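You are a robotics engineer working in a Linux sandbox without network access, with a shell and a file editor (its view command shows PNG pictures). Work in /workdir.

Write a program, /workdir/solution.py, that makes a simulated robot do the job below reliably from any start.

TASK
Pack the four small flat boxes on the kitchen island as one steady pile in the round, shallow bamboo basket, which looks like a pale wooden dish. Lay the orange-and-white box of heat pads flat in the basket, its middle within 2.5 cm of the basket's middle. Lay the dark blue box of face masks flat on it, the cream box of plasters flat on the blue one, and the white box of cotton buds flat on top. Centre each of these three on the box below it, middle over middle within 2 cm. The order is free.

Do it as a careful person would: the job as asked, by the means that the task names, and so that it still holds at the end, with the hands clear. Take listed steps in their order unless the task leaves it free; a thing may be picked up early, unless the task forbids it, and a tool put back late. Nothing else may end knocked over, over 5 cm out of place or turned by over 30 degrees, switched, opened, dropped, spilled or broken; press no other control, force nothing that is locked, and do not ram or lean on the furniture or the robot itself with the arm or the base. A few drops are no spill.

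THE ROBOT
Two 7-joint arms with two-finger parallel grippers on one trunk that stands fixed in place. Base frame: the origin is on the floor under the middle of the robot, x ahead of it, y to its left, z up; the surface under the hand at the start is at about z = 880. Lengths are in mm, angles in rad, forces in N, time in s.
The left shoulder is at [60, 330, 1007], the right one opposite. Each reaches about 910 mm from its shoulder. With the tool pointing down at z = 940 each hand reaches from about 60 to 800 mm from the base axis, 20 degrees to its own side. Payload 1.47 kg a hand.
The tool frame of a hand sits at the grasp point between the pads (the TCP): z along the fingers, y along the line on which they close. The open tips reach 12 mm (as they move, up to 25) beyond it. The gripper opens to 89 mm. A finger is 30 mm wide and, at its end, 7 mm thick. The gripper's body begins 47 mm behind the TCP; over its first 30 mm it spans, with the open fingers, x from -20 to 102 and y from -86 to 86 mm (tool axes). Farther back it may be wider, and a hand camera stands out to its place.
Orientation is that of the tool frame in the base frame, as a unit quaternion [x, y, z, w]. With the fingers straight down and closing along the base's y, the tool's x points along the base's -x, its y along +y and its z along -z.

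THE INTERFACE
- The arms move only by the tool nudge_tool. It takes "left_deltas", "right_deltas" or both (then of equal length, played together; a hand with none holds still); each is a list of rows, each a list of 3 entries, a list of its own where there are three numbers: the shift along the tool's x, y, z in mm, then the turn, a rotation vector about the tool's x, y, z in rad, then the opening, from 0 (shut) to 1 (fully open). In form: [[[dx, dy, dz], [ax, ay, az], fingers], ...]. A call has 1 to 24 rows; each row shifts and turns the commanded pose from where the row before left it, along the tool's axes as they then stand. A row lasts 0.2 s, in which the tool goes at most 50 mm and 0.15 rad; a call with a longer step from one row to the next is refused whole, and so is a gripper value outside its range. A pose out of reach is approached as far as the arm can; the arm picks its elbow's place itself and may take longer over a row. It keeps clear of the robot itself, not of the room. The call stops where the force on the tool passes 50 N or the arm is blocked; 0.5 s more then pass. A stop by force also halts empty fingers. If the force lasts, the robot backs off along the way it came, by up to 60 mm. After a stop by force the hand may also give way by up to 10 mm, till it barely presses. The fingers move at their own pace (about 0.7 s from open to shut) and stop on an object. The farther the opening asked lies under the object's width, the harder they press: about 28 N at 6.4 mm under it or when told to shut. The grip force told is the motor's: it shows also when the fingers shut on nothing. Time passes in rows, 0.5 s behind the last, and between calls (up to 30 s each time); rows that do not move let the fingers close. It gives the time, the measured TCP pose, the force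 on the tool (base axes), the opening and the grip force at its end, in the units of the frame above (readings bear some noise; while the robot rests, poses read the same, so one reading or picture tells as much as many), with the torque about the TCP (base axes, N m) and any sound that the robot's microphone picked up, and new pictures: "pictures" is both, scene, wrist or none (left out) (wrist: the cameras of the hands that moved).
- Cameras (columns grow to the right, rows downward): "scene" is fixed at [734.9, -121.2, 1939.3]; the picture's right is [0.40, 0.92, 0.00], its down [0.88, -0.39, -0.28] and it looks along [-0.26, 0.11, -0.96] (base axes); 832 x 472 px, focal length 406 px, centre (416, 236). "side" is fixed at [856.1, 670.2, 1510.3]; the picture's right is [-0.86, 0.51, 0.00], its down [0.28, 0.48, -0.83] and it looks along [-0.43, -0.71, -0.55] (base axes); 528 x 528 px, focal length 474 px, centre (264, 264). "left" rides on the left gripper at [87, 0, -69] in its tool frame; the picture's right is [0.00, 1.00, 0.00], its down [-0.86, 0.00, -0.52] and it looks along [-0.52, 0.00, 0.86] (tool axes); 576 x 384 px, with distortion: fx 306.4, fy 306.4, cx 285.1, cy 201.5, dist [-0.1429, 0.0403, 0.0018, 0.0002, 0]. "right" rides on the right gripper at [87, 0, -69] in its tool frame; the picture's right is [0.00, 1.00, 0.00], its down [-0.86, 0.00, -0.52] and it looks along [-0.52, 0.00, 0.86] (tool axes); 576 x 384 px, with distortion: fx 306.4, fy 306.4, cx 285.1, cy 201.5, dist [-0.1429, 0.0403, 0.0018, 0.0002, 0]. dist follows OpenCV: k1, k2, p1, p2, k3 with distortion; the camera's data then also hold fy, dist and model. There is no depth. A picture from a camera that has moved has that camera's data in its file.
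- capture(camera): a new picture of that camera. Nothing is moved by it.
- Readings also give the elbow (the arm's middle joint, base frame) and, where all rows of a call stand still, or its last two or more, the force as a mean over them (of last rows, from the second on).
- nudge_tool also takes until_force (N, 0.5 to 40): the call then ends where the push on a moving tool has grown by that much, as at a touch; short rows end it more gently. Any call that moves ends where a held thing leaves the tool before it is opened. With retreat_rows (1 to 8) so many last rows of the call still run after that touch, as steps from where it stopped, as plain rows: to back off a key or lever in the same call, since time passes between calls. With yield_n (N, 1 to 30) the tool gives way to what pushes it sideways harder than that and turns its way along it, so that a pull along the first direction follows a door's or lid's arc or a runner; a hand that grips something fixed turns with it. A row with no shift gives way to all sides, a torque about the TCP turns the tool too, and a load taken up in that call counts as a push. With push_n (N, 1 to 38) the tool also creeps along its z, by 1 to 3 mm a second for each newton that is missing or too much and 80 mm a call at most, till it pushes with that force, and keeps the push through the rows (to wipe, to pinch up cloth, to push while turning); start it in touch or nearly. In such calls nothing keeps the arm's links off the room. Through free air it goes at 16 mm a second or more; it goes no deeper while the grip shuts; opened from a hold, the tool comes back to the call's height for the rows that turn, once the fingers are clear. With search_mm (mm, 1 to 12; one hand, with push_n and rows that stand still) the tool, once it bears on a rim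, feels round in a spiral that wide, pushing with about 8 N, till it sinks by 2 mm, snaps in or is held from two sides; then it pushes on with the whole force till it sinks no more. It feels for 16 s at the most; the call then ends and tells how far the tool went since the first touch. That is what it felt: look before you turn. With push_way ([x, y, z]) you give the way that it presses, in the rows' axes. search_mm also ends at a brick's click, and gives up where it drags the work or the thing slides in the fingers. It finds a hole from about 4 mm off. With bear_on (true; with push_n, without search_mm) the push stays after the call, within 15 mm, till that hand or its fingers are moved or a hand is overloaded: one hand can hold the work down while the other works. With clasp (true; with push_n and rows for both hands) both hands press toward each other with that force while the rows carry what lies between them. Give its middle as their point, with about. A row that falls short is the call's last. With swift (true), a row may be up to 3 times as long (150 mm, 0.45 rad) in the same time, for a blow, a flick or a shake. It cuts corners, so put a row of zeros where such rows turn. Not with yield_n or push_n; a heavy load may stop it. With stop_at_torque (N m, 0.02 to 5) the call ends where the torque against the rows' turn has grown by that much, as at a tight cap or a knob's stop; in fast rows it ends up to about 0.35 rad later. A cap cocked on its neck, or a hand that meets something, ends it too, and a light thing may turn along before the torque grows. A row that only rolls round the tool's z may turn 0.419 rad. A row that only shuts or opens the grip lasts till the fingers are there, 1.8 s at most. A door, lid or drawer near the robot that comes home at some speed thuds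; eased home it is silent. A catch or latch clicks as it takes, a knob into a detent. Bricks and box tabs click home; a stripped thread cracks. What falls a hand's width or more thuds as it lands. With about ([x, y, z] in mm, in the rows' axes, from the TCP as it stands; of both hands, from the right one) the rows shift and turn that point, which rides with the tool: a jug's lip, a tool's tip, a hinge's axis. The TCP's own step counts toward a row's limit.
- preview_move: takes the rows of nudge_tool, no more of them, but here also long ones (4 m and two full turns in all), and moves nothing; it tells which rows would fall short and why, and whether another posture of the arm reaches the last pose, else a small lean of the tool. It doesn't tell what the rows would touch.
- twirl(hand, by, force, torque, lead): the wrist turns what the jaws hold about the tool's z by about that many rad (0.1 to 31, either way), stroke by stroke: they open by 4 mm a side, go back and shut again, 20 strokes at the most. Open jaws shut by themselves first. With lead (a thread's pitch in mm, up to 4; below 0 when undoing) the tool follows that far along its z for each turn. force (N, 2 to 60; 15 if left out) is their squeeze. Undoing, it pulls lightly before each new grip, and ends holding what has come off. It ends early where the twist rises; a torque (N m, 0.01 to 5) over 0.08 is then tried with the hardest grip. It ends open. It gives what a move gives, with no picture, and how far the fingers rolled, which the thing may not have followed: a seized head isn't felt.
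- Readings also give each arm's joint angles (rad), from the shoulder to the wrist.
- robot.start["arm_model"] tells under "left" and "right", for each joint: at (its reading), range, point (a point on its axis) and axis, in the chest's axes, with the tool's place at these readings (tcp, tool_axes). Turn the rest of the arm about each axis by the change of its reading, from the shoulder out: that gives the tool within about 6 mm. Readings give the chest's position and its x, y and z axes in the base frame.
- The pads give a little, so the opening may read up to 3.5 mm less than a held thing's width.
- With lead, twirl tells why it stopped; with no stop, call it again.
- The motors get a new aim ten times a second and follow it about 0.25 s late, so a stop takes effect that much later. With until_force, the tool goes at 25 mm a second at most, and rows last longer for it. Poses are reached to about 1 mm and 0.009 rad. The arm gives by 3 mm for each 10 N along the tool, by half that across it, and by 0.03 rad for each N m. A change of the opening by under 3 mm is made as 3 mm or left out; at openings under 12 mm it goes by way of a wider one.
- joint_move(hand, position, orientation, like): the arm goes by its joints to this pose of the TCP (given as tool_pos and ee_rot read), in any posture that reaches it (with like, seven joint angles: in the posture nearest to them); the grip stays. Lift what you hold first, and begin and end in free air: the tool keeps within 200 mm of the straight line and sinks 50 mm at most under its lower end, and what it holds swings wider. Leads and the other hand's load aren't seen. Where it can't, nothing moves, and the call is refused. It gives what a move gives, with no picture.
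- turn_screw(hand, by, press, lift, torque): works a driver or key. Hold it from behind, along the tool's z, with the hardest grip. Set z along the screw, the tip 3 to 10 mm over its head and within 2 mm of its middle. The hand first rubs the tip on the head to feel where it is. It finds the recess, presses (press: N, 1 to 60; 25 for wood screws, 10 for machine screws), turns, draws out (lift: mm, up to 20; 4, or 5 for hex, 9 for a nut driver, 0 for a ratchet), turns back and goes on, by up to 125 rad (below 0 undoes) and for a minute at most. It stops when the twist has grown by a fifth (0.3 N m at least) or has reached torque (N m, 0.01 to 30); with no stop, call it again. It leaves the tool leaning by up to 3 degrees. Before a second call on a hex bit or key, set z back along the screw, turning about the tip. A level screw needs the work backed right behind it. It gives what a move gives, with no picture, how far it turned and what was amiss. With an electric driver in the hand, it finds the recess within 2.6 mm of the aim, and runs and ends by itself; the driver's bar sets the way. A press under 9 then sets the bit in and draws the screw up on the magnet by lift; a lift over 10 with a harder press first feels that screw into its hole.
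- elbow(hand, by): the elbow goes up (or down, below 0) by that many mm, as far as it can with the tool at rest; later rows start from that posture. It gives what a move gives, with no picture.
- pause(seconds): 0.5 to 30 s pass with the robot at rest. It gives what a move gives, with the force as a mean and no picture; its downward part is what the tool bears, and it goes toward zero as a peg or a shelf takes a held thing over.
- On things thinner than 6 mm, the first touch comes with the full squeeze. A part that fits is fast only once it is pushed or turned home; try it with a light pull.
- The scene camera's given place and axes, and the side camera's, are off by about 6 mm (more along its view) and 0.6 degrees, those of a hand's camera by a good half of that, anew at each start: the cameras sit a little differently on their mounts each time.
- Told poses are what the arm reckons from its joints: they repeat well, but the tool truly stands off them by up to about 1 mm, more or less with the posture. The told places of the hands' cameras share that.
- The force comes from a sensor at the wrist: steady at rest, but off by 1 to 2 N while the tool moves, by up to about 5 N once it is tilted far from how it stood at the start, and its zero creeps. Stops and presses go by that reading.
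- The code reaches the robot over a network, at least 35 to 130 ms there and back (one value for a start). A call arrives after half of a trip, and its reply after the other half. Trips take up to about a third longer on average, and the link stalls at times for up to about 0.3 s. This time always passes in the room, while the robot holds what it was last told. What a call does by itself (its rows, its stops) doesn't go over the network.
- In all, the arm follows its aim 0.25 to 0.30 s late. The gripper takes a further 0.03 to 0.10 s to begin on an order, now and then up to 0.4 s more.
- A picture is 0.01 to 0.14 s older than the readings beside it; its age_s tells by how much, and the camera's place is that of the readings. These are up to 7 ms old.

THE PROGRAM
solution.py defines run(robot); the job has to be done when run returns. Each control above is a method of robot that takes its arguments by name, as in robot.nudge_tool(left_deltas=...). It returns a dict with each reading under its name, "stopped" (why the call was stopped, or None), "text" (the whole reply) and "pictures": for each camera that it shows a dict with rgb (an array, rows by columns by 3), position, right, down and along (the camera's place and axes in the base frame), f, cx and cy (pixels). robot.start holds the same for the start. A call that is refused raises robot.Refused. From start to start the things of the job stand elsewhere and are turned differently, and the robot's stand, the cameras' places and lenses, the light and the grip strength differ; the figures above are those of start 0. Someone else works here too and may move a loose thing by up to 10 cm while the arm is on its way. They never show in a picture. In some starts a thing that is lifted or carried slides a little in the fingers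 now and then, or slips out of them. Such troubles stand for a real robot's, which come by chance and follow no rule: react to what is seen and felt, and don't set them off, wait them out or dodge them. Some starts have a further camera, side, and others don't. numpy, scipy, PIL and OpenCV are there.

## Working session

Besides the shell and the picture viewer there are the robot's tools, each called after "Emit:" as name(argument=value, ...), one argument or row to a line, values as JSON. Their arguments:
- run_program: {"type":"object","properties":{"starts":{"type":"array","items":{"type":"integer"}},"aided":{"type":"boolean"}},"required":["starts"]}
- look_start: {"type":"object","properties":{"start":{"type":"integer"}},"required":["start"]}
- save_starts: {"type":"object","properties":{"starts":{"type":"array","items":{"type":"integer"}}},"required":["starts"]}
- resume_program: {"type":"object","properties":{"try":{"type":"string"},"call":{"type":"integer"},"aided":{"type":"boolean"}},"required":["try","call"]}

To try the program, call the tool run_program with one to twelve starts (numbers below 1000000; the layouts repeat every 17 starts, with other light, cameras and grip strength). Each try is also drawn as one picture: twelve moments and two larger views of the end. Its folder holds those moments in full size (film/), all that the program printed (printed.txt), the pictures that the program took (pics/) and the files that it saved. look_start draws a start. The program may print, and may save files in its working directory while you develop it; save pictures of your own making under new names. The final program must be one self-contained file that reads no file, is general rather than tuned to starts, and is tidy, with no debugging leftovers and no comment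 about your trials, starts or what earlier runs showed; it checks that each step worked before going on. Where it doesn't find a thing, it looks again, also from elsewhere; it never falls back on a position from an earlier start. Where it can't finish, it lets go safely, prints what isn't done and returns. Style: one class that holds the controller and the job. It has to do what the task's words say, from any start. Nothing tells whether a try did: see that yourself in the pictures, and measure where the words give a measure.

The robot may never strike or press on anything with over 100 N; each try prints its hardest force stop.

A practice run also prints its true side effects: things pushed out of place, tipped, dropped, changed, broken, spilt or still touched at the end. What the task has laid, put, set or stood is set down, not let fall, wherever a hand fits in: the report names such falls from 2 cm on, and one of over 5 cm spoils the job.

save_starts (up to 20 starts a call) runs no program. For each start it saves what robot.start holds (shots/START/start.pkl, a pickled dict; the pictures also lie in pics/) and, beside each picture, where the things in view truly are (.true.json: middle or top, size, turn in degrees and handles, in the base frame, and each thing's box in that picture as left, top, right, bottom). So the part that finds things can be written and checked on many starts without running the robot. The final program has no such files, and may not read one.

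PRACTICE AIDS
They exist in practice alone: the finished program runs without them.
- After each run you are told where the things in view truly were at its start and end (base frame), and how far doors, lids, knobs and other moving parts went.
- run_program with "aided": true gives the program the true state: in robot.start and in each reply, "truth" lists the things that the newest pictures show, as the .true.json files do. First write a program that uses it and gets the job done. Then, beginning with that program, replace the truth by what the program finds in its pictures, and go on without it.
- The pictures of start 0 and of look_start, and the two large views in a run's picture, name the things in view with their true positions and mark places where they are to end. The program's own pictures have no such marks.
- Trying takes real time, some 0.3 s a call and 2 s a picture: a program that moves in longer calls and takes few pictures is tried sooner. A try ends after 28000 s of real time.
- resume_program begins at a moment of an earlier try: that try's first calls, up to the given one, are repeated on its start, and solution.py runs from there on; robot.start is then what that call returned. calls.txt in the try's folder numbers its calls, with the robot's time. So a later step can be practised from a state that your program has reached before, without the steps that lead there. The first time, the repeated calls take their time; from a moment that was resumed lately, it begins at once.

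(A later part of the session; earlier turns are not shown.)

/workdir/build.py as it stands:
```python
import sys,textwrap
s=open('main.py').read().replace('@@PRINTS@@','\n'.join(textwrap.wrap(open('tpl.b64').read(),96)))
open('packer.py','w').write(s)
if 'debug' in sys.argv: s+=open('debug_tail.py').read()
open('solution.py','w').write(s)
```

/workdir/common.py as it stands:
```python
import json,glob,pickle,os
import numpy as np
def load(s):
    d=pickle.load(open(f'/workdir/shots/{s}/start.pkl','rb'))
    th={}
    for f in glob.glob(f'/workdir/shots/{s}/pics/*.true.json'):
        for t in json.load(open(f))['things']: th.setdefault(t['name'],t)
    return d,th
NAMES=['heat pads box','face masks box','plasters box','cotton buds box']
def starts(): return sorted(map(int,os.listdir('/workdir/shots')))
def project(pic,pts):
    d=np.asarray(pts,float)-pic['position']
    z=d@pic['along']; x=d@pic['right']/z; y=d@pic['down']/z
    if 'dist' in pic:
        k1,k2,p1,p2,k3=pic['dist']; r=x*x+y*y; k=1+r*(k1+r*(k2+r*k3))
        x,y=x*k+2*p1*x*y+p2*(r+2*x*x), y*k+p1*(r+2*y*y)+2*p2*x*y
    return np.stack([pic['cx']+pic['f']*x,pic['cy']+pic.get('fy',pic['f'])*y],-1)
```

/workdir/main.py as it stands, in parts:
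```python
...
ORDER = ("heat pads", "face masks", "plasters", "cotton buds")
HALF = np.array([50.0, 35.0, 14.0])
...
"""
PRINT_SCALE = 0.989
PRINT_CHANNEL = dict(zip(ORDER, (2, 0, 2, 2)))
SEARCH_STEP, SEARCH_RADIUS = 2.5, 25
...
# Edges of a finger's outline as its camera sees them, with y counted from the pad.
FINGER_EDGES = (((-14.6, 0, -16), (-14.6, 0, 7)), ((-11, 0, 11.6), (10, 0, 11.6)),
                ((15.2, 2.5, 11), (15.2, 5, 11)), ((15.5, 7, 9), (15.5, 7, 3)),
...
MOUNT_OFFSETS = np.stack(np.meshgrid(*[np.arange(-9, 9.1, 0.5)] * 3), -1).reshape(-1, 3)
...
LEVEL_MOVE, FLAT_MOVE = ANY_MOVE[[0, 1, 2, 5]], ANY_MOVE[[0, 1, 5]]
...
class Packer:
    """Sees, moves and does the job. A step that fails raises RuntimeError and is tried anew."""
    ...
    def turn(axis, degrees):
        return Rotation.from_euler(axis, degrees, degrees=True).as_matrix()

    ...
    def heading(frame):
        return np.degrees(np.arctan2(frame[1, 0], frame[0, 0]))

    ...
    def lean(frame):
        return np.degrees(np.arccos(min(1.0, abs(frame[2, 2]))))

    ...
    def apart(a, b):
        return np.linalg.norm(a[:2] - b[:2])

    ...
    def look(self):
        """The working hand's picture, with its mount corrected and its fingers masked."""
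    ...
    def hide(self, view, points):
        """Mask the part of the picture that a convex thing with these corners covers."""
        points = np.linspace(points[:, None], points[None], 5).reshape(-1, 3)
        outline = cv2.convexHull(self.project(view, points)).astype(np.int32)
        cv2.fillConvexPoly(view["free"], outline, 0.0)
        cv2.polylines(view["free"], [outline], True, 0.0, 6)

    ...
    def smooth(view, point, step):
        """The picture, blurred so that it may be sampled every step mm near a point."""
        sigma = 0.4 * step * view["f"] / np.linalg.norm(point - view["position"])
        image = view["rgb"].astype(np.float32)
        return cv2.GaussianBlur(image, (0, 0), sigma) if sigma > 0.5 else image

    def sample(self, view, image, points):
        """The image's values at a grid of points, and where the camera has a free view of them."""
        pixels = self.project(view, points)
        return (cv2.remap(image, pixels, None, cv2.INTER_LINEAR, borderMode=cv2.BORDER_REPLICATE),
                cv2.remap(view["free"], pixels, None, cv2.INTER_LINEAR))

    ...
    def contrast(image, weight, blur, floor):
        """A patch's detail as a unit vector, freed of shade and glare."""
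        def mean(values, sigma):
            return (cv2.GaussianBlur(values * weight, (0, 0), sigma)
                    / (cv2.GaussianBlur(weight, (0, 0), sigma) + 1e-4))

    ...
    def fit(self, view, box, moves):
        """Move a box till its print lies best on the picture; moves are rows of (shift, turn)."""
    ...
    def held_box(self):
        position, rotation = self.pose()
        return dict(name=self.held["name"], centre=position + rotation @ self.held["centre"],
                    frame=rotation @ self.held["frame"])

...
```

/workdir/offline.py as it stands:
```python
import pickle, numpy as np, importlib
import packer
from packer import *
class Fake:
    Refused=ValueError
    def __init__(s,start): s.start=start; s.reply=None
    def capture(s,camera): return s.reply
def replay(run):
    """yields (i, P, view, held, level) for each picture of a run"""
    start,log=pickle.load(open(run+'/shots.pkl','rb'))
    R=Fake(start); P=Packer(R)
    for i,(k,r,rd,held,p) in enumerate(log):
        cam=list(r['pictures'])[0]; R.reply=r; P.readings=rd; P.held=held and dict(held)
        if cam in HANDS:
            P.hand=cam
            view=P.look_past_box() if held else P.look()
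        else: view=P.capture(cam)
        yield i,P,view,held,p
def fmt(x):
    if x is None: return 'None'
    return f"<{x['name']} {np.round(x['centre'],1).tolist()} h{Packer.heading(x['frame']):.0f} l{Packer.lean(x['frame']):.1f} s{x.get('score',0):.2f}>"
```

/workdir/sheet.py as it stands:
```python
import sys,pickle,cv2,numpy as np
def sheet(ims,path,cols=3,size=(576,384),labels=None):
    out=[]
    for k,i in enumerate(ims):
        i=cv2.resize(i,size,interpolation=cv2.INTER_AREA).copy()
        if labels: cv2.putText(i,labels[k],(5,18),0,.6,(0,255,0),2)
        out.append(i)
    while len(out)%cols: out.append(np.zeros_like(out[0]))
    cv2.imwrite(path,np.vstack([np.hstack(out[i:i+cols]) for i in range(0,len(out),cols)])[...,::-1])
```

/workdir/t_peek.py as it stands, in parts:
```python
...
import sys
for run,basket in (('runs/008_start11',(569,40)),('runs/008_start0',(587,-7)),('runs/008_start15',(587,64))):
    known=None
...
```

View /workdir/viz/show.png

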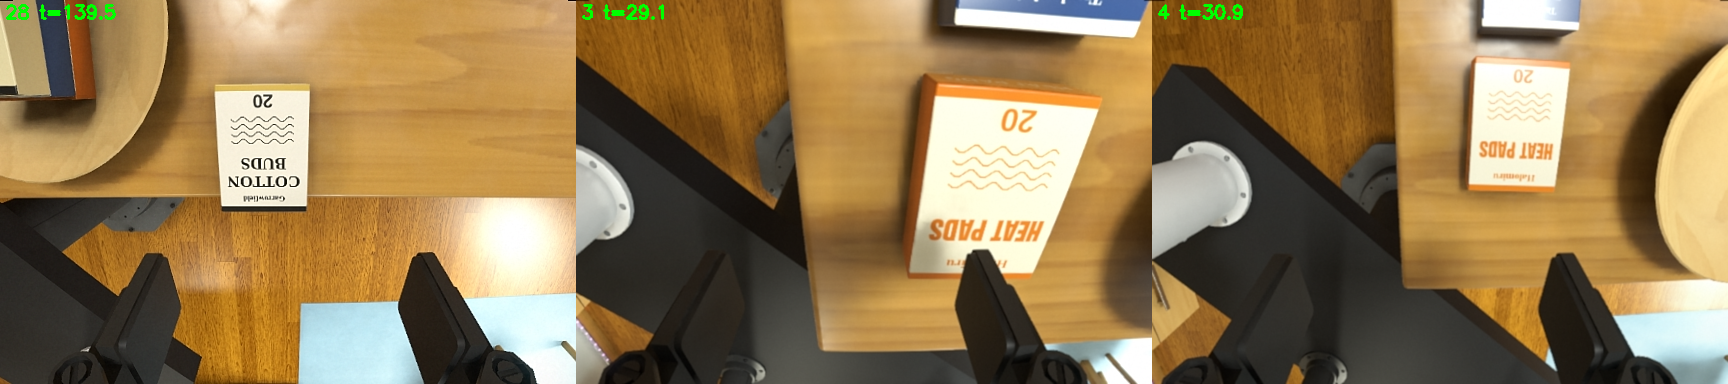

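```bash
cd /workdir && cat > t_hand.py <<'E'
from offline import *
import sys
for run in ('runs/008_start11','runs/008_start0','runs/009_start2','runs/009_start3','runs/009_start6','runs/009_start8'):
    prev=None
    for i,P,view,held,p in replay(run):
        P.basket=np.r_[0,0,924.]
        if held and prev and view['close']:
            v,pose=prev
            g=dict(name=held['name'],centre=pose[0]+pose[1]@held['centre'],frame=pose[1]@held['frame'])
            g['centre'][2]=894; g['frame']=P.turn('z',P.heading(g['frame']))
            f=P.fit(v,g,FLAT_MOVE)
            x,y,z=pose[1].T
            moves=np.array([np.r_[x,0,0,0],np.r_[y,0,0,0],np.r_[z,0,0,0],np.r_[0,0,0,y]])
            a=P.fit(v,f,moves); a=P.fit(v,a,moves); l=P.fit(v,f,LEVEL_MOVE)
            t=lambda b: np.round(pose[1].T@(b['centre']-pose[0]),1)
            print(run[-7:],i,held['name'][:4],'nominal',np.round(held['centre'],1),'flat',t(f),round(f['score'],2),'level',t(l),round(l['score'],2),'free',t(a),round(a['score'],2),round(P.lean(a['frame']),1),'carried',np.round(P.held['centre'],1),'mount',MOUNT_OFFSETS[P.mount_votes[P.hand].argmax()])
        prev=(view,P.pose()) if view['close'] and not held else None
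E
python3 t_hand.py
```

```text
start11 5 heat nominal [-1.  -0.   9.6] flat [-0.1 -0.3  9.1] 0.52 level [-0.9 -0.2  9.8] 0.53 free [-1.2 -0.2 10. ] 0.53 0.2 carried [-5.5  0.4 13. ] mount [-2.   3.5  1. ]
start11 11 face nominal [-0.3 -0.   8.3] flat [ 0.2 -0.   7.6] 0.76 level [-0.7  0.   8.4] 0.76 free [-0.8  0.   8.4] 0.77 0.0 carried [-2.  -0.2  9.5] mount [-2.   3.5  1. ]
start11 19 plas nominal [-0.9  0.   9.8] flat [-0.5  0.   9.6] 0.55 level [-2.7  0.  11.7] 0.57 free [-1.8 -0.  11.1] 0.57 0.8 carried [-4.5  0.1 22.5] mount [ 0.5 -0.5  1. ]
start11 25 cott nominal [-4.4 -0.  12.3] flat [-4.2 -0.2 12. ] 0.84 level [-5.  -0.3 12.8] 0.84 free [-4.5 -0.3 12.4] 0.82 0.7 carried [-5.4 -0.  13.3] mount [ 0.5 -0.5  0.5]
start11 33 cott nominal [-0.3  0.   8.1] flat [0.6 0.2 7.6] 0.59 level [-1.2  0.3  9.1] 0.62 free [-2.4  0.3  9.8] 0.61 0.8 carried [-3.4  0.2 10.9] mount [-2.   3.5  1. ]
start11 41 cott nominal [0.7 0.  8.1] flat [0.4 0.1 7.8] 0.59 level [-0.9  0.2  8.9] 0.61 free [-2.2  0.2  9.9] 0.61 0.8 carried [-3.4 -0.3 16.3] mount [-2.   3.5  1. ]
_start0 5 heat nominal [0.  0.  8.5] flat [ 0.9 -0.1  7.6] 0.55 level [-1.7 -0.   9.5] 0.6 free [-2.7  0.1 10.3] 0.6 0.6 carried [-4.3  1.  12.3] mount [ 0.  -0.5 -3.5]
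_start0 11 face nominal [ 0.  -0.   8.5] flat [ 0.6 -0.6  7.8] 0.75 level [-0.8 -0.5  8.9] 0.76 free [-1.2 -0.4  9.2] 0.76 0.2 carried [-1.9 -0.2 10.9] mount [ 0.5 -1.  -4. ]
_start0 17 plas nominal [-3.1  0.  11.6] flat [-2.6  0.7 10.6] 0.68 level [-4.3  0.6 12.3] 0.7 free [-4.5  0.6 12.4] 0.7 0.3 carried [-5.6  0.2 14.6] mount [ 0.  1. -4.]
_start0 23 cott nominal [-0.9 -0.  10.6] flat [-0.9 -0.9  9.7] 0.8 level [-2.2 -0.8 10.7] 0.82 free [-3.2 -0.9 11.4] 0.82 0.7 carried [-4.1  0.1 14.2] mount [-0.5  1.  -4. ]
_start2 5 heat nominal [ 0.4 -0.   8.8] flat [ 1.3 -0.5  7.4] 0.57 level [-1.5 -0.1  9.8] 0.63 free [-3.8  0.  11.2] 0.63 1.7 carried [-4.3  0.2 13.5] mount [-5.  -1.5  9. ]
_start2 14 face nominal [ 0.4 -0.   8.1] flat [ 1.8 -0.7  7.6] 0.71 level [-1.4 -0.4 10.2] 0.79 free [-2.6 -0.3 10.9] 0.79 0.8 carried [-1.5 -0.  10.6] mount [-5.  -1.5  9. ]
_start2 20 plas nominal [-2.5 -0.  10.7] flat [-2.8 -0.3 10.3] 0.77 level [-3.9 -0.3 11.3] 0.78 free [-3.8 -0.3 11.4] 0.78 0.2 carried [-3.3 -0.  11.8] mount [0.5 0.  3.5]
_start2 26 cott nominal [-0.8  0.   9.2] flat [-1.4  0.8  8.7] 0.77 level [-2.5  0.7  9.5] 0.78 free [-2.4  0.8  9.5] 0.77 0.0 carried [-4.4 -0.1 10.7] mount [0.5 0.  3.5]
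_start3 5 heat nominal [-0.2  0.   8.4] flat [0.5 0.2 8.1] 0.55 level [-0.9  0.3  9.3] 0.56 free [-1.   0.3  9.4] 0.56 0.1 carried [-5.7  0.3 12.4] mount [1.  3.5 2.5]
_start3 11 face nominal [-0.2 -0.   8.6] flat [ 0.5 -0.5  8.1] 0.72 level [-1.3 -0.4  9.6] 0.74 free [-2.  -0.4 10.1] 0.75 0.4 carried [-2.7  0.  10.8] mount [1.  3.5 2.5]
_start3 17 plas nominal [-0.7 -0.   8.8] flat [-0.5  0.2  8.1] 0.65 level [-2.9  0.2 10.2] 0.7 free [-2.5  0.2  9.9] 0.7 0.1 carried [-0.7 -0.   8.8] mount [-6.  -0.5  3. ]
_start3 23 cott nominal [-0.9 -0.   8.5] flat [-0.4 -1.1  8. ] 0.69 level [-3.5 -1.  10.5] 0.77 free [-4.2 -1.  11. ] 0.77 0.4 carried [-5.4  0.4 12.4] mount [-6.   0.   3.5]
_start6 12 heat nominal [-0.8 -0.   8.5] flat [-0.5 -0.3  8. ] 0.54 level [-0.8 -0.3  8.3] 0.54 free [-1.4 -0.4  8.7] 0.54 0.3 carried [-0.8 -0.   8.5] mount [-2.5  5.   2. ]
_start6 18 face nominal [ 0.2 -0.   8.1] flat [0.1 0.2 8. ] 0.74 level [-0.1  0.2  8.2] 0.74 free [-0.8  0.2  8.7] 0.75 0.5 carried [-1.6 -0.2  9.3] mount [-2.5  5.   2. ]
_start6 24 plas nominal [-2.5 -0.  10.7] flat [-2.7  0.1 10.2] 0.66 level [-4.2  0.1 11.7] 0.67 free [-2.6  0.1 10.7] 0.67 1.6 carried [-4.9 -0.3 13.2] mount [-2.  -2.  -0.5]
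_start6 31 cott nominal [ 0.6 -0.   8.6] flat [0.1 0.1 8.4] 0.78 level [-1.4  0.2  9.5] 0.8 free [-1.6  0.2  9.7] 0.8 0.2 carried [-2.9 -0.2 11. ] mount [-2.  -2.  -0.5]
_start6 41 cott nominal [0.2 0.  8.8] flat [0.  0.7 8.3] 0.55 level [-0.6  0.8  8.9] 0.55 free [-2.3  0.7  9.7] 0.54 1.3 carried [-3.2  0.2 11.4] mount [-2.5  5.   2. ]
_start8 5 heat nominal [0. 0. 9.] flat [0.5 1.2 7.8] 0.7 level [-0.7  1.3  8.9] 0.72 free [-4.5  1.6 11.5] 0.71 2.4 carried [-4.8  0.7 12.9] mount [ 2.   0.  -1.5]
_start8 11 face nominal [ 0.3 -0.   8.4] flat [ 1.1 -0.3  7.5] 0.78 level [ 0.1 -0.2  8.2] 0.78 free [-0.5 -0.2  8.8] 0.79 0.4 carried [-2.  -0.3 10.7] mount [ 2.  -0.5 -1.5]
_start8 19 plas nominal [-0.2  0.   8.8] flat [-0.1  0.6  7.7] 0.66 level [-1.2  0.5  8.6] 0.67 free [-2.3  0.5  9.2] 0.69 0.6 carried [-0.2  0.   8.8] mount [-0.5  1.5  9. ]
_start8 25 cott nominal [-2.8 -0.  12.6] flat [-2.8  0.7 12.1] 0.86 level [-3.2  0.7 12.5] 0.86 free [-3.6  0.7 12.6] 0.86 0.6 carried [-4.6 -0.4 14.2] mount [-0.5  1.5  9. ]
```

```bash
cd /workdir && cat > t_hand2.py <<'E'
from offline import *
import sys
rows=[]
for run in ('runs/008_start11','runs/009_start6'):
    prev=None; tiles=[]
    for i,P,view,held,p in replay(run):
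        P.basket=np.r_[0,0,924.]
        if held and prev and view['close'] and len(tiles)<12:
            v,pose=prev
            g=dict(name=held['name'],centre=pose[0]+pose[1]@held['centre'],frame=pose[1]@held['frame'])
            g['centre'][2]=894; g['frame']=P.turn('z',P.heading(g['frame']))
            f=P.fit(v,g,FLAT_MOVE)
            x, y = (np.mgrid[:400, :280]/4 - (HALF[:2, None, None] - 0.125)) * PRINT_SCALE
            face = np.dstack([x, y, np.full_like(x, HALF[2])])
            for vv,b in ((v,f),(P.look(),P.held_box())):
                im,fr=P.sample(vv,vv['rgb'],b['centre']+face@b['frame'].T)
                im=(im*(0.4+0.6*fr[...,None])).astype(np.uint8)
                cv2.putText(im,f"{P.fit(vv,b,FLAT_MOVE)['score']:.2f}",(5,20),0,.7,(255,0,0),2)
                tiles.append(im)
            tiles.append(np.dstack([cv2.resize((P.prints[held['name']]*255).astype(np.uint8),(280,400),interpolation=cv2.INTER_CUBIC)]*3))
        prev=(view,P.pose()) if view['close'] and not held else None
    rows+= [np.hstack(tiles[:6]),np.hstack(tiles[6:12])]
cv2.imwrite('viz/show.png',cv2.resize(np.vstack(rows),None,fx=.8,fy=.8)[...,::-1])
E
python3 t_hand2.py
```

```text
(no output)
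```

View /workdir/viz/show.png

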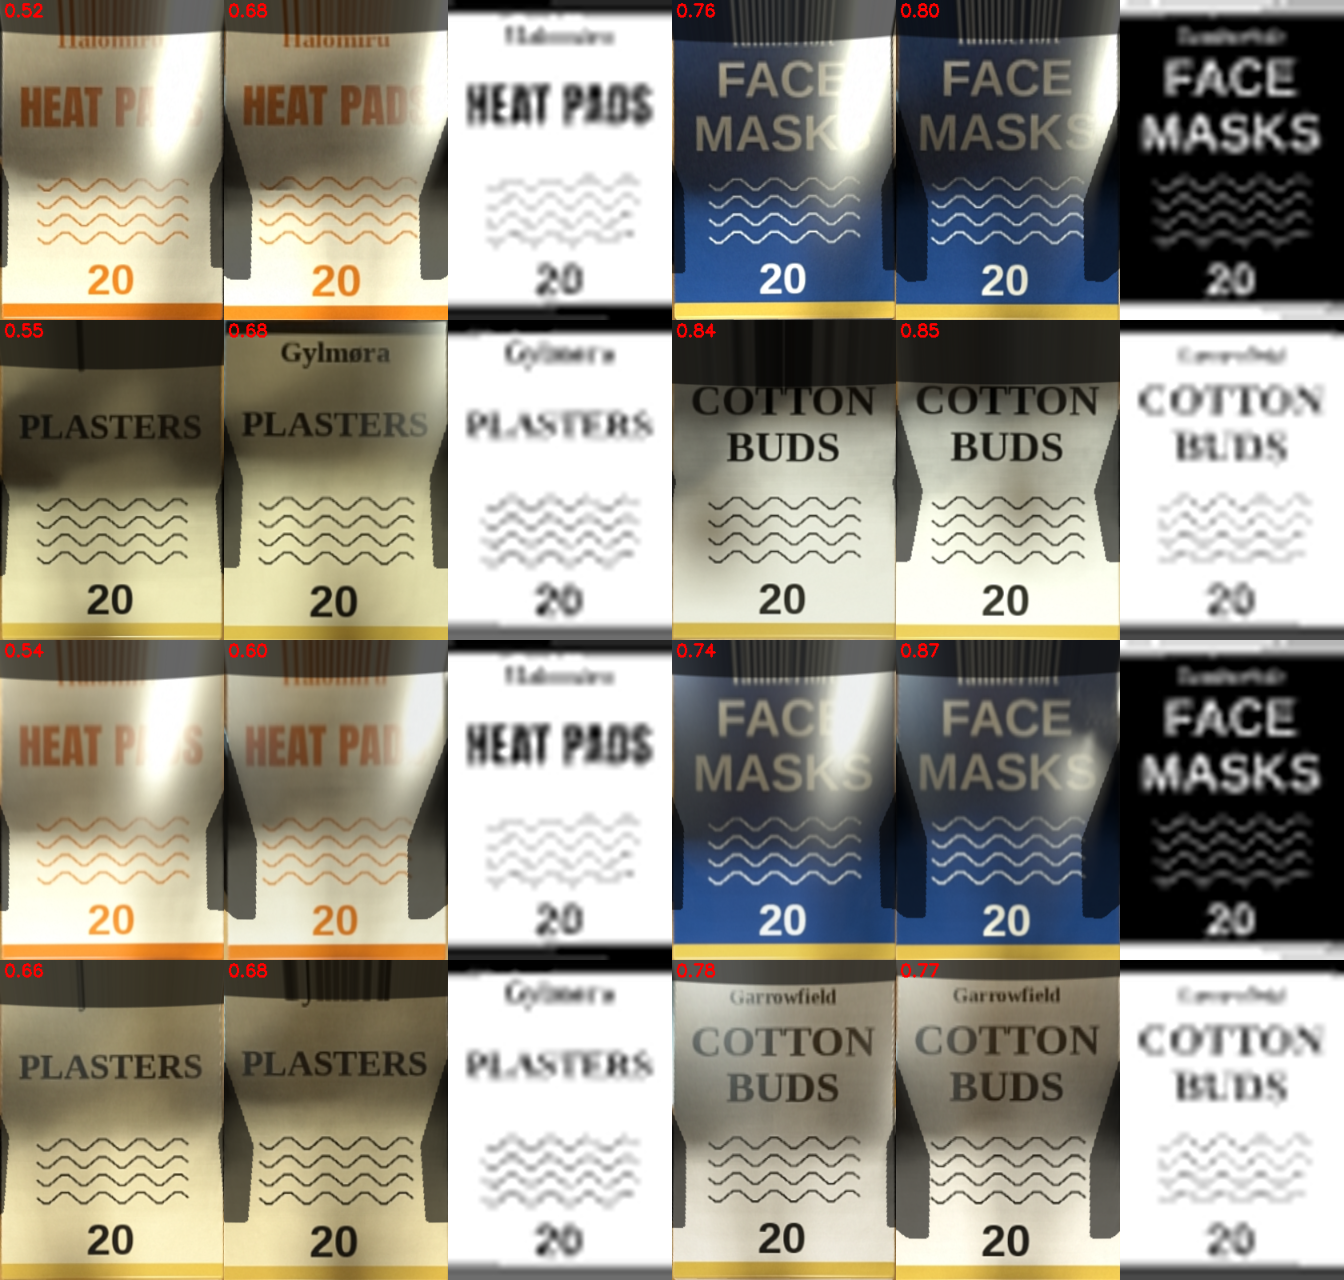

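```bash
cd /workdir && cat > mkset.py <<'E'
from offline import *
import glob,sys
S=[]
for run in sorted(glob.glob('runs/008*')+glob.glob('runs/009*')):
    prev=None
    for i,P,view,held,p in replay(run):
        P.basket=np.r_[0,0,924.]
        if held and prev and view['close']:
            v,pose=prev
            g=dict(name=held['name'],centre=pose[0]+pose[1]@held['centre'],frame=pose[1]@held['frame'])
            g['centre'][2]=894; g['frame']=P.turn('z',P.heading(g['frame']))
            S.append((run,i,'grasp',v,pose,g))
        if held and view['close']:
            S.append((run,i,'hand',P.look(),P.pose(),P.held_box()))
        prev=(view,P.pose()) if view['close'] and not held else None
pickle.dump(S,open('close.pkl','wb')); print(len(S))
E
python3 mkset.py
cat > t_close.py <<'E'
from offline import *
import sys
from multiprocessing import Pool
S=pickle.load(open('close.pkl','rb'))
start=pickle.load(open('shots/0/start.pkl','rb'))
P=Packer(Fake(start))
def masked(v,pose,g,cut):
    v=dict(v,free=v['free'].copy())
    if cut is not None:
        pts=np.array([(x,y,z) for x in (cut,-70) for y in (-45,45) for z in (14,)],float)
        f=g['frame']@P.turn('z',0 if g['frame'][:,0]@pose[1][:,0]>0 else 180)
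        c=g['centre']+f[:,0]*((pose[0]-g['centre'])@f[:,0])
        P.hide(v,c+pts@f.T)
    return v
def job(a):
    k,cut=a
    run,i,kind,v,pose,g=S[k]
    v=masked(v,pose,g,cut)
    x,y,z=pose[1].T
    moves=np.array([np.r_[x,0,0,0],np.r_[y,0,0,0],np.r_[z,0,0,0],np.r_[0,0,0,y]])
    f=P.fit(v,g,FLAT_MOVE); a=P.fit(v,g,moves)
    w=max(P.fit(v,dict(g,centre=g['centre']+d),FLAT_MOVE)['score'] for d in ((30,0,0),(0,30,0),(-20,-20,0),(20,20,0),(15,-15,0)))
    return f['score'],a['score'],w,*(pose[1].T@(a['centre']-g['centre'])),P.lean(a['frame'])
if __name__=='__main__':
  with Pool(8) as pool:
    for cut in (None,-25,-10,0):
      for kind in ('grasp','hand'):
        ks=[k for k,s in enumerate(S) if s[2]==kind]
        r=np.array(pool.map(job,[(k,cut) for k in ks]))
        print(cut,kind,'flat',np.percentile(r[:,0],(0,10,50)).round(2),'free',np.percentile(r[:,1],(0,10,50)).round(2),'wrong',np.percentile(r[:,2],(50,90,100)).round(2),'d',np.median(r[:,3:],0).round(1),r[:,3:].std(0).round(1))
E
nproc; time python3 t_close.py
```

```text
195
2
None grasp flat [0.5  0.55 0.72] free [0.53 0.56 0.74] wrong [0.35 0.47 0.54] d [-1.5  0.   1.4  0.5] [1.2 0.5 0.9 0.7]
None hand flat [0.49 0.61 0.76] free [0.36 0.61 0.76] wrong [0.39 0.54 0.59] d [ 0.  -0.  -0.   0.6] [2.2 0.1 2.  1.8]
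-25 grasp flat [0.44 0.56 0.71] free [0.51 0.56 0.71] wrong [0.35 0.42 0.47] d [-1.7  0.1  1.6  0.7] [1.3 0.5 0.9 0.8]
-25 hand flat [0.43 0.55 0.7 ] free [0.42 0.54 0.69] wrong [0.37 0.47 0.54] d [-0.1 -0.1 -0.   1.4] [2.1 0.2 1.9 3.1]
-10 grasp flat [0.48 0.57 0.66] free [0.35 0.56 0.67] wrong [0.38 0.48 0.54] d [-0.6  0.1  1.2  1.2] [3.3 0.5 3.6 7.8]
-10 hand flat [0.36 0.54 0.65] free [0.38 0.52 0.66] wrong [0.34 0.46 0.54] d [-0.3  0.  -0.2  2.1] [3.4 0.2 4.  7.9]
0 grasp flat [0.61 0.64 0.71] free [0.33 0.44 0.53] wrong [0.32 0.43 0.51] d [ 5.6  0.   4.1 10.8] [3.1 0.5 2.7 5.8]
0 hand flat [0.33 0.62 0.7 ] free [0.33 0.46 0.53] wrong [0.3  0.39 0.51] d [6.5 0.  2.1 9.8] [4.1 0.2 1.9 4.7]
real	2m58.282s
user	5m38.168s
sys	0m10.012s
```

```bash
cd /workdir && cat > t_close2.py <<'E'
from offline import *
S=pickle.load(open('close.pkl','rb'))
start=pickle.load(open('shots/0/start.pkl','rb'))
P=Packer(Fake(start))
rows=[]
for name in ORDER:
  row=[]
  for s in [s for s in S if s[2]=='grasp' and s[5]['name']==name][1:3]:
    run,i,kind,v,pose,g=s
    b=P.fit(v,g,LEVEL_MOVE)
    image = P.smooth(v, b["centre"], 1.0)[..., PRINT_CHANNEL[name]].copy()
    x, y = (np.mgrid[:100, :70] - (HALF[:2, None, None] - 0.5)) * PRINT_SCALE
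    face = np.dstack([x, y, np.full_like(x, HALF[2])])
    im,w=[cv2.resize(a,(35,50),interpolation=cv2.INTER_AREA) for a in P.sample(v,image,b['centre']+face@b['frame'].T)]
    weight=np.pad(w[1:-1,1:-1]>.99,1).astype(np.float32)
    a=P.contrast(im,weight,.7,2.).reshape(50,35); m=P.contrast(P.prints[name],weight,.71,.03).reshape(50,35)
    for t in (im/255,a*8+.5,m*8+.5,(a-m)*8+.5): row.append(cv2.resize((np.clip(t,0,1)*255).astype(np.uint8),None,fx=5,fy=5,interpolation=cv2.INTER_NEAREST))
  rows.append(np.hstack(row))
cv2.imwrite('viz/show.png',np.vstack(rows))
E
python3 t_close2.py; cat mktpl3.py
```

```text
from sheet import *; from common import *
import base64,io
from PIL import Image
res=pickle.load(open('viz/mean.pkl','rb')); K=3;M=12
C={NAMES[0]:[(-.8,-1.8),(68.2,-1.8),(68.5,96.5),(-.8,96.2)],
   NAMES[1]:[(-.2,-1.2),(68.8,-.8),(68.8,97.5),(-.2,97.2)],
   NAMES[2]:[(2.9,5.1),(70.3,5.8),(69.8,100.8),(2.7,101.2)],
   NAMES[3]:[(.8,-.8),(72.3,-.5),(71.4,100.2),(.5,100.2)]}
T=[]
for n in NAMES:
    src=(np.array(C[n],np.float32)+M)*K-.5; dst=np.array([(0,0),(70,0),(70,100),(0,100)],np.float32)*3-.5
    im=cv2.warpPerspective(res[n],cv2.getPerspectiveTransform(src,dst),(210,300),flags=cv2.INTER_CUBIC)
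    im=cv2.copyMakeBorder(im[4:-4,4:-4],4,4,4,4,cv2.BORDER_REPLICATE)
    print(n,np.median(im[150:260].reshape(-1,3),0))
    if 'masks' in n: g=im[...,0]; bright=im[...,2]; L=cv2.morphologyEx(g,cv2.MORPH_OPEN,np.ones((25,25))); g=g/cv2.GaussianBlur(np.clip(im[...,2].max(1,keepdims=True),0,255)*np.ones((1,210),np.float32),(0,0),25)
    else:
        g=im[...,2]; L=cv2.morphologyEx(g,cv2.MORPH_CLOSE,np.ones((25,25))); L[:18]=L[18]; L[-20:]=L[-21]; g=g/cv2.GaussianBlur(L,(0,0),5)
    t=cv2.resize(g,(35,50),interpolation=cv2.INTER_AREA)
    if 'masks' in n: lo,hi=np.percentile(t,35),np.percentile(t,99)
    else: lo,hi=t.min(),.965
    T.append(np.clip((t-lo)/(hi-lo),0,1))
A=np.round(np.hstack(T)*7).astype(np.uint8)
im=Image.fromarray(A,'P'); im.putpalette([int(round(i*255/7)) for i in range(8) for _ in range(3)])
b=io.BytesIO(); im.save(b,'PNG',optimize=True,bits=4); s=base64.b64encode(b.getvalue()).decode(); print(len(s))
open('tpl.b64','w').write(s)
G=cv2.imdecode(np.frombuffer(base64.b64decode(s),np.uint8),0)
from scipy.spatial.transform import Rotation as Rot
d,th=load(3); p=d['pictures']['left']; P=np.array(d['left_tool_pos']); R=Rot.from_quat(d['left_ee_rot']).as_matrix()
log=pickle.load(open('runs/004_start0/log.pkl','rb')); tag,d=[x for x in log if x[0]=='back'][2]; p=d['pictures']['right']; P=np.array(d['right_tool_pos']); R=Rot.from_quat(d['right_ee_rot']).as_matrix()
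v=cv2.resize((255*(p['rgb'][230:]/255.)**.6).astype(np.uint8),None,fx=2.5,fy=2.5,interpolation=cv2.INTER_CUBIC)
for sg in(1,-1):
    pts=np.array([(-16,44.4,-25),(-16,44.4,12),(16,44.4,12),(16,51.4,12),(16,51.4,0),(12,57.4,0),(12,57.4,-25)])*[1,sg,1]
    m=(project(p,P+pts@R.T)-[0,230]+.5)*2.5
    cv2.polylines(v,[m.astype(np.int32)],False,(0,255,0),1)
G=cv2.resize(G,None,fx=6,fy=6,interpolation=cv2.INTER_NEAREST); G=np.pad(G,((0,0),(0,1440-840)))
cv2.imwrite('viz/a.png',np.vstack([np.dstack([G]*3),v[...,::-1]]))
```

View /workdir/viz/show.png

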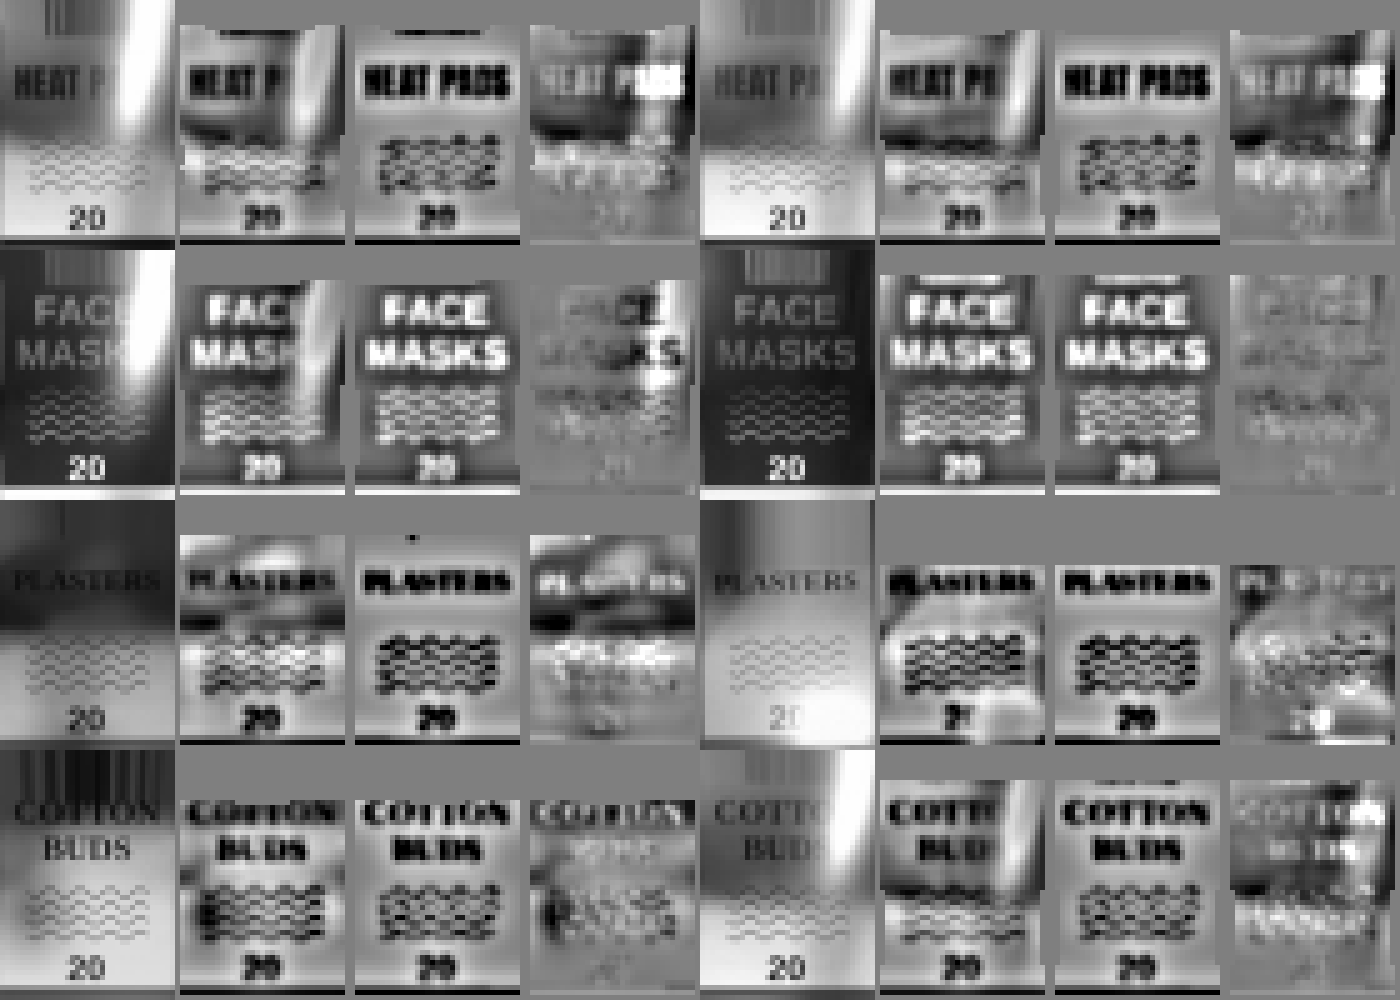

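```bash
cd /workdir && cat > mktpl4.py <<'E'
from offline import *
from common import load,NAMES
import glob
K=4;M=4
acc={n:[] for n in ORDER}; off={n:[] for n in ORDER}
for run in sorted(glob.glob('runs/008*')+glob.glob('runs/009*')):
    s=int(run.split('start')[1]); _,th=load(s)
    todo=[]
    for i,P,view,held,p in replay(run):
        P.basket=np.r_[0,0,924.]
        if held or not view['close']: continue
        todo.append((P.hand,view,P.pose(),MOUNT_OFFSETS[P.mount_votes[P.hand].argmax()]))
    for hand,view,pose,m in todo:
        view['position']+=pose[1]@(MOUNT_OFFSETS[P.mount_votes[hand].argmax()]-m)
        for n,N in zip(ORDER,NAMES):
            c=np.array(th[N]['middle'],float); c[2]=894
            if P.apart(c,pose[0])>70 or pose[0][2]<935: continue
            b=P.fit(view,dict(name=n,centre=c,frame=P.turn('z',45)),FLAT_MOVE)
            if b['score']<.93: continue
            x,y=(np.mgrid[:(100+2*M)*K,:(70+2*M)*K]+.5)/K-(HALF[:2,None,None]+M)
            face=np.dstack([x,y,np.full_like(x,14)])
            im,fr=P.sample(view,view['rgb'].astype(np.float32),b['centre']+face@b['frame'].T)
            if fr.min()<.99: continue
            acc[n].append((im,np.linalg.norm(view['position']-c))); off[n].append(np.r_[(b['centre']-c)@b['frame'],P.heading(b['frame'])-45])
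for n in ORDER: print(n,len(acc[n]),np.mean(off[n],0).round(2),np.std(off[n],0).round(2))
pickle.dump((acc,off),open('viz/acc.pkl','wb'))
T=[np.median([a for a,_ in acc[n]],0) for n in ORDER]
for t in T: cv2.rectangle(t,(M*K,M*K),((70+M)*K-1,(100+M)*K-1),(0,255,0),1)
cv2.imwrite('viz/show.png',np.hstack(T)[...,::-1])
E
python3 - <<'E'
from common import *
d,th=load(0); print(th['heat pads box'])
E
time python3 mktpl4.py
```

```text
{'name': 'heat pads box', 'centre': [426.0, 231.0, 894.0], 'size': [70.0, 100.0, 28.0], 'yaw': 135.0, 'tilt': 0, 'foot_top_z': [880.0, 908.0], 'box': [323, 338, 370, 396]}Traceback (most recent call last):
  File "/workdir/mktpl4.py", line 16, in <module>
    c=np.array(th[N]['middle'],float); c[2]=894
               ~~~~~^^^^^^^^^^
KeyError: 'middle'

real	0m7.309s
user	0m7.736s
sys	0m0.300s
```

View /workdir/viz/show.png

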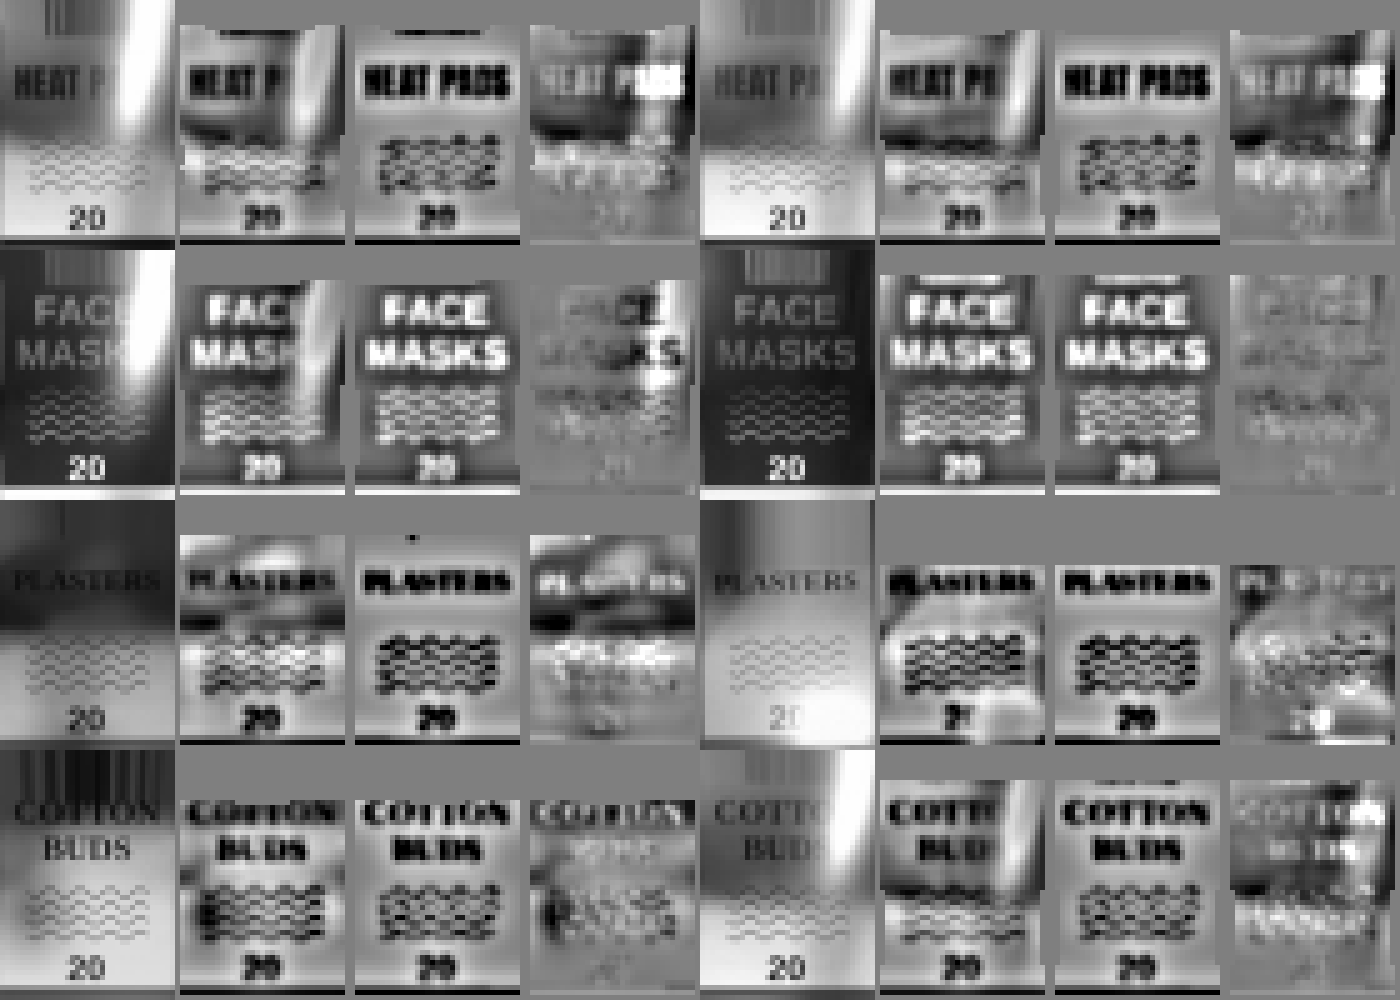

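```bash
cd /workdir && sed -i "s/\['middle'\]/['centre']/" mktpl4.py && time python3 mktpl4.py
```

```text
heat pads 25 [ 0.95 -0.02  0.    0.01] [0.68 0.78 0.   0.23]
face masks 27 [ 0.82  0.25  0.   -0.07] [0.58 0.77 0.   0.25]
plasters 16 [0.71 0.11 0.   0.05] [0.45 0.56 0.   0.22]
cotton buds 26 [ 0.79 -0.1   0.    0.03] [0.64 0.67 0.   0.23][ WARN:0@132.327] global loadsave.cpp:1063 imwrite_ Unsupported depth image for selected encoder is fallbacked to CV_8U.

real	2m12.648s
user	2m21.028s
sys	0m3.008s
```

View /workdir/viz/show.png

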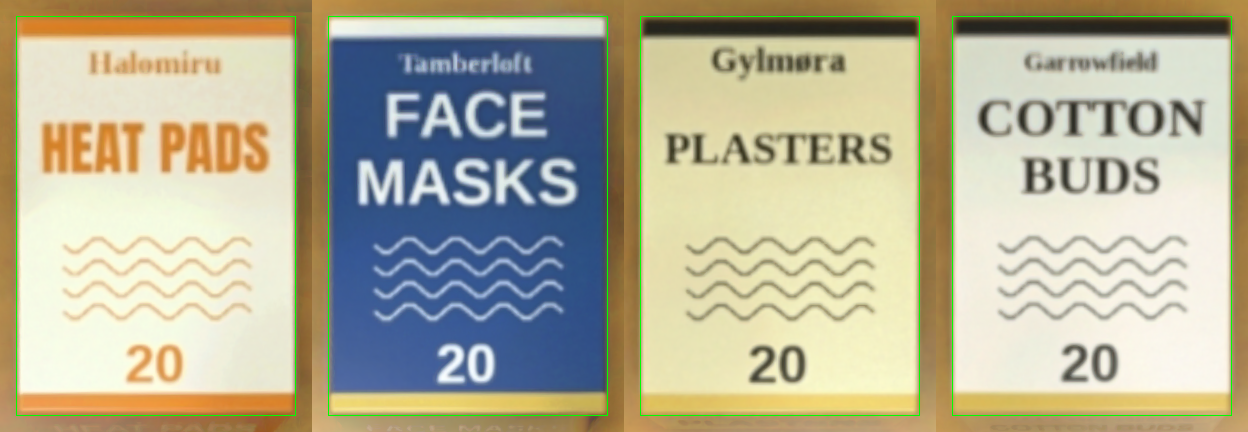

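```bash
cd /workdir && cp tpl.b64 tpl_old.b64 && cat > mktpl5.py <<'E'
from offline import *
import io
from PIL import Image
acc,off=pickle.load(open('viz/acc.pkl','rb')); K=4;M=4
def peak(p,lo,hi):
    g=np.abs(np.diff(p,axis=0)).sum(-1); k=lo+g[lo:hi].argmax(); w=g[k-2:k+3]-g[k-2:k+3].min()
    return ((np.arange(k-2,k+3)+1)@w/w.sum())/K-M
T=[]
for n in ORDER:
    near=[a for a,d in acc[n] if d<200]; far=[a for a,d in acc[n] if d>=200]
    for tag,ims in (('near',near),('far',far),('all',near+far)):
        im=np.median(ims,0)
        row=im[200:380].mean(0); col=im[:,40:60].mean(1)
        l,r,t,b=peak(row,6,26),peak(row,285,305),peak(col,6,26),peak(col,405,425)
        print(n,tag,len(ims),np.round([l,r,t,b,peak(col,30,44),peak(col,385,400)],2))
    t,b=peak(col,30,44)-5,peak(col,385,400)+5
    E=(l,r,t,b); T.append((im,E))
pickle.dump(T,open('viz/T.pkl','wb'))
E
python3 mktpl5.py
```

```text
heat pads near 10 [ 0.75 69.42 -1.58 98.91  5.31 94.19]
heat pads far 15 [ 0.55 69.62  0.61 98.69  5.36 94.37]
heat pads all 25 [ 0.62 69.64  0.89 98.79  5.13 94.37]
face masks near 12 [ 0.92 69.4   0.86 99.24  5.38 94.31]
face masks far 15 [ 0.17 69.83  0.33 98.7   5.46 94.19]
face masks all 27 [ 0.85 69.43  0.42 99.16  5.54 94.24]
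plasters near 5 [ 0.48 69.31  1.07 99.26  5.44 94.3 ]
plasters far 11 [ 0.15 69.61  0.83 98.91  5.28 94.6 ]
plasters all 16 [ 0.35 69.41  0.94 98.95  5.05 94.6 ]
cotton buds near 10 [ 0.48 69.45  1.15 98.82  5.07 94.11]
cotton buds far 16 [ 0.33 69.61  0.48 98.99  4.62 94.25]
cotton buds all 26 [ 0.4  69.48  0.62 98.9   5.07 94.12]
```

```bash
cd /workdir && python3 - <<'E'
s=open('main.py').read()
a=s.index('FINGER_EDGES = '); b=s.index('\nUP = ')
s=s[:a]+'''FINGER_EDGES = (((-14.6, 0, -18), (-14.6, 0, 5)), ((-11, 0, 9.6), (10, 0, 9.6)),
                ((15.2, 2.5, 9), (15.2, 5, 9)), ((15.5, 7, 7), (15.5, 7, 1)),
                ((15.5, 8.1, -8), (15.5, 8.1, -20)))
MOUNT_OFFSETS = np.stack(np.meshgrid(*[np.arange(-11, 11.1, 0.5)] * 3), -1).reshape(-1, 3)
'''+s[b:]
s=s.replace('PRINT_SCALE = 0.989\n','')
s=s.replace("x, y = (np.mgrid[:100, :70] - (HALF[:2, None, None] - 0.5)) * PRINT_SCALE","x, y = np.mgrid[:100, :70] - (HALF[:2, None, None] - 0.5)")
open('main.py','w').write(s)
E
cat > mktpl6.py <<'E'
from offline import *
import io
from PIL import Image
K=4;M=4; out=[]
for n,(im,E) in zip(ORDER,pickle.load(open('viz/T.pkl','rb'))):
    l,r,t,b=E; cx=(l+r)/2; cy=(t+b)/2; sc=0.987
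    x,y=(np.mgrid[:400,:280]+.5)/K-HALF[:2,None,None]
    x=np.clip(x,-48.5,48.5); y=np.clip(y,-33.5,33.5)
    im=cv2.remap(im.astype(np.float32),((cx+y*sc+M)*K-.5).astype(np.float32),((cy+x*sc+M)*K-.5).astype(np.float32),cv2.INTER_CUBIC)
    g=im[...,PRINT_CHANNEL[n]]
    if 'masks' in n:
        L=cv2.morphologyEx(g,cv2.MORPH_OPEN,np.ones((35,35))); L[:26]=L[26]; L[-28:]=L[-29]; g=g-cv2.GaussianBlur(L,(0,0),5); lo,hi=14,np.percentile(g,98)
    else:
        L=cv2.morphologyEx(g,cv2.MORPH_CLOSE,np.ones((35,35))); L[:26]=L[26]; L[-28:]=L[-29]; g=g/cv2.GaussianBlur(L,(0,0),5); lo,hi=np.percentile(g,1),.96
    t=cv2.resize(g,(35,50),interpolation=cv2.INTER_AREA)
    out.append(np.clip((t-lo)/(hi-lo),0,1))
A=np.round(np.hstack(out)*15).astype(np.uint8)
im=Image.fromarray(A*17,'L').quantize(16) if 0 else Image.frombytes('P',A.shape[::-1],A.tobytes()); im.putpalette([i*17 for i in range(16) for _ in range(3)])
b=io.BytesIO(); im.save(b,'PNG',optimize=True,bits=4); s=base64.b64encode(b.getvalue()).decode(); print(len(s),len(open('tpl_old.b64').read()))
open('tpl.b64','w').write(s)
G=[cv2.imdecode(np.frombuffer(base64.b64decode(x),np.uint8),0) for x in (s,open('tpl_old.b64').read())]
cv2.imwrite('viz/show.png',cv2.resize(np.vstack(G),None,fx=5,fy=5,interpolation=cv2.INTER_NEAREST))
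E
python3 mktpl6.py && python3 build.py debug && python3 mkset.py
```

```text
2120 1840
195
```

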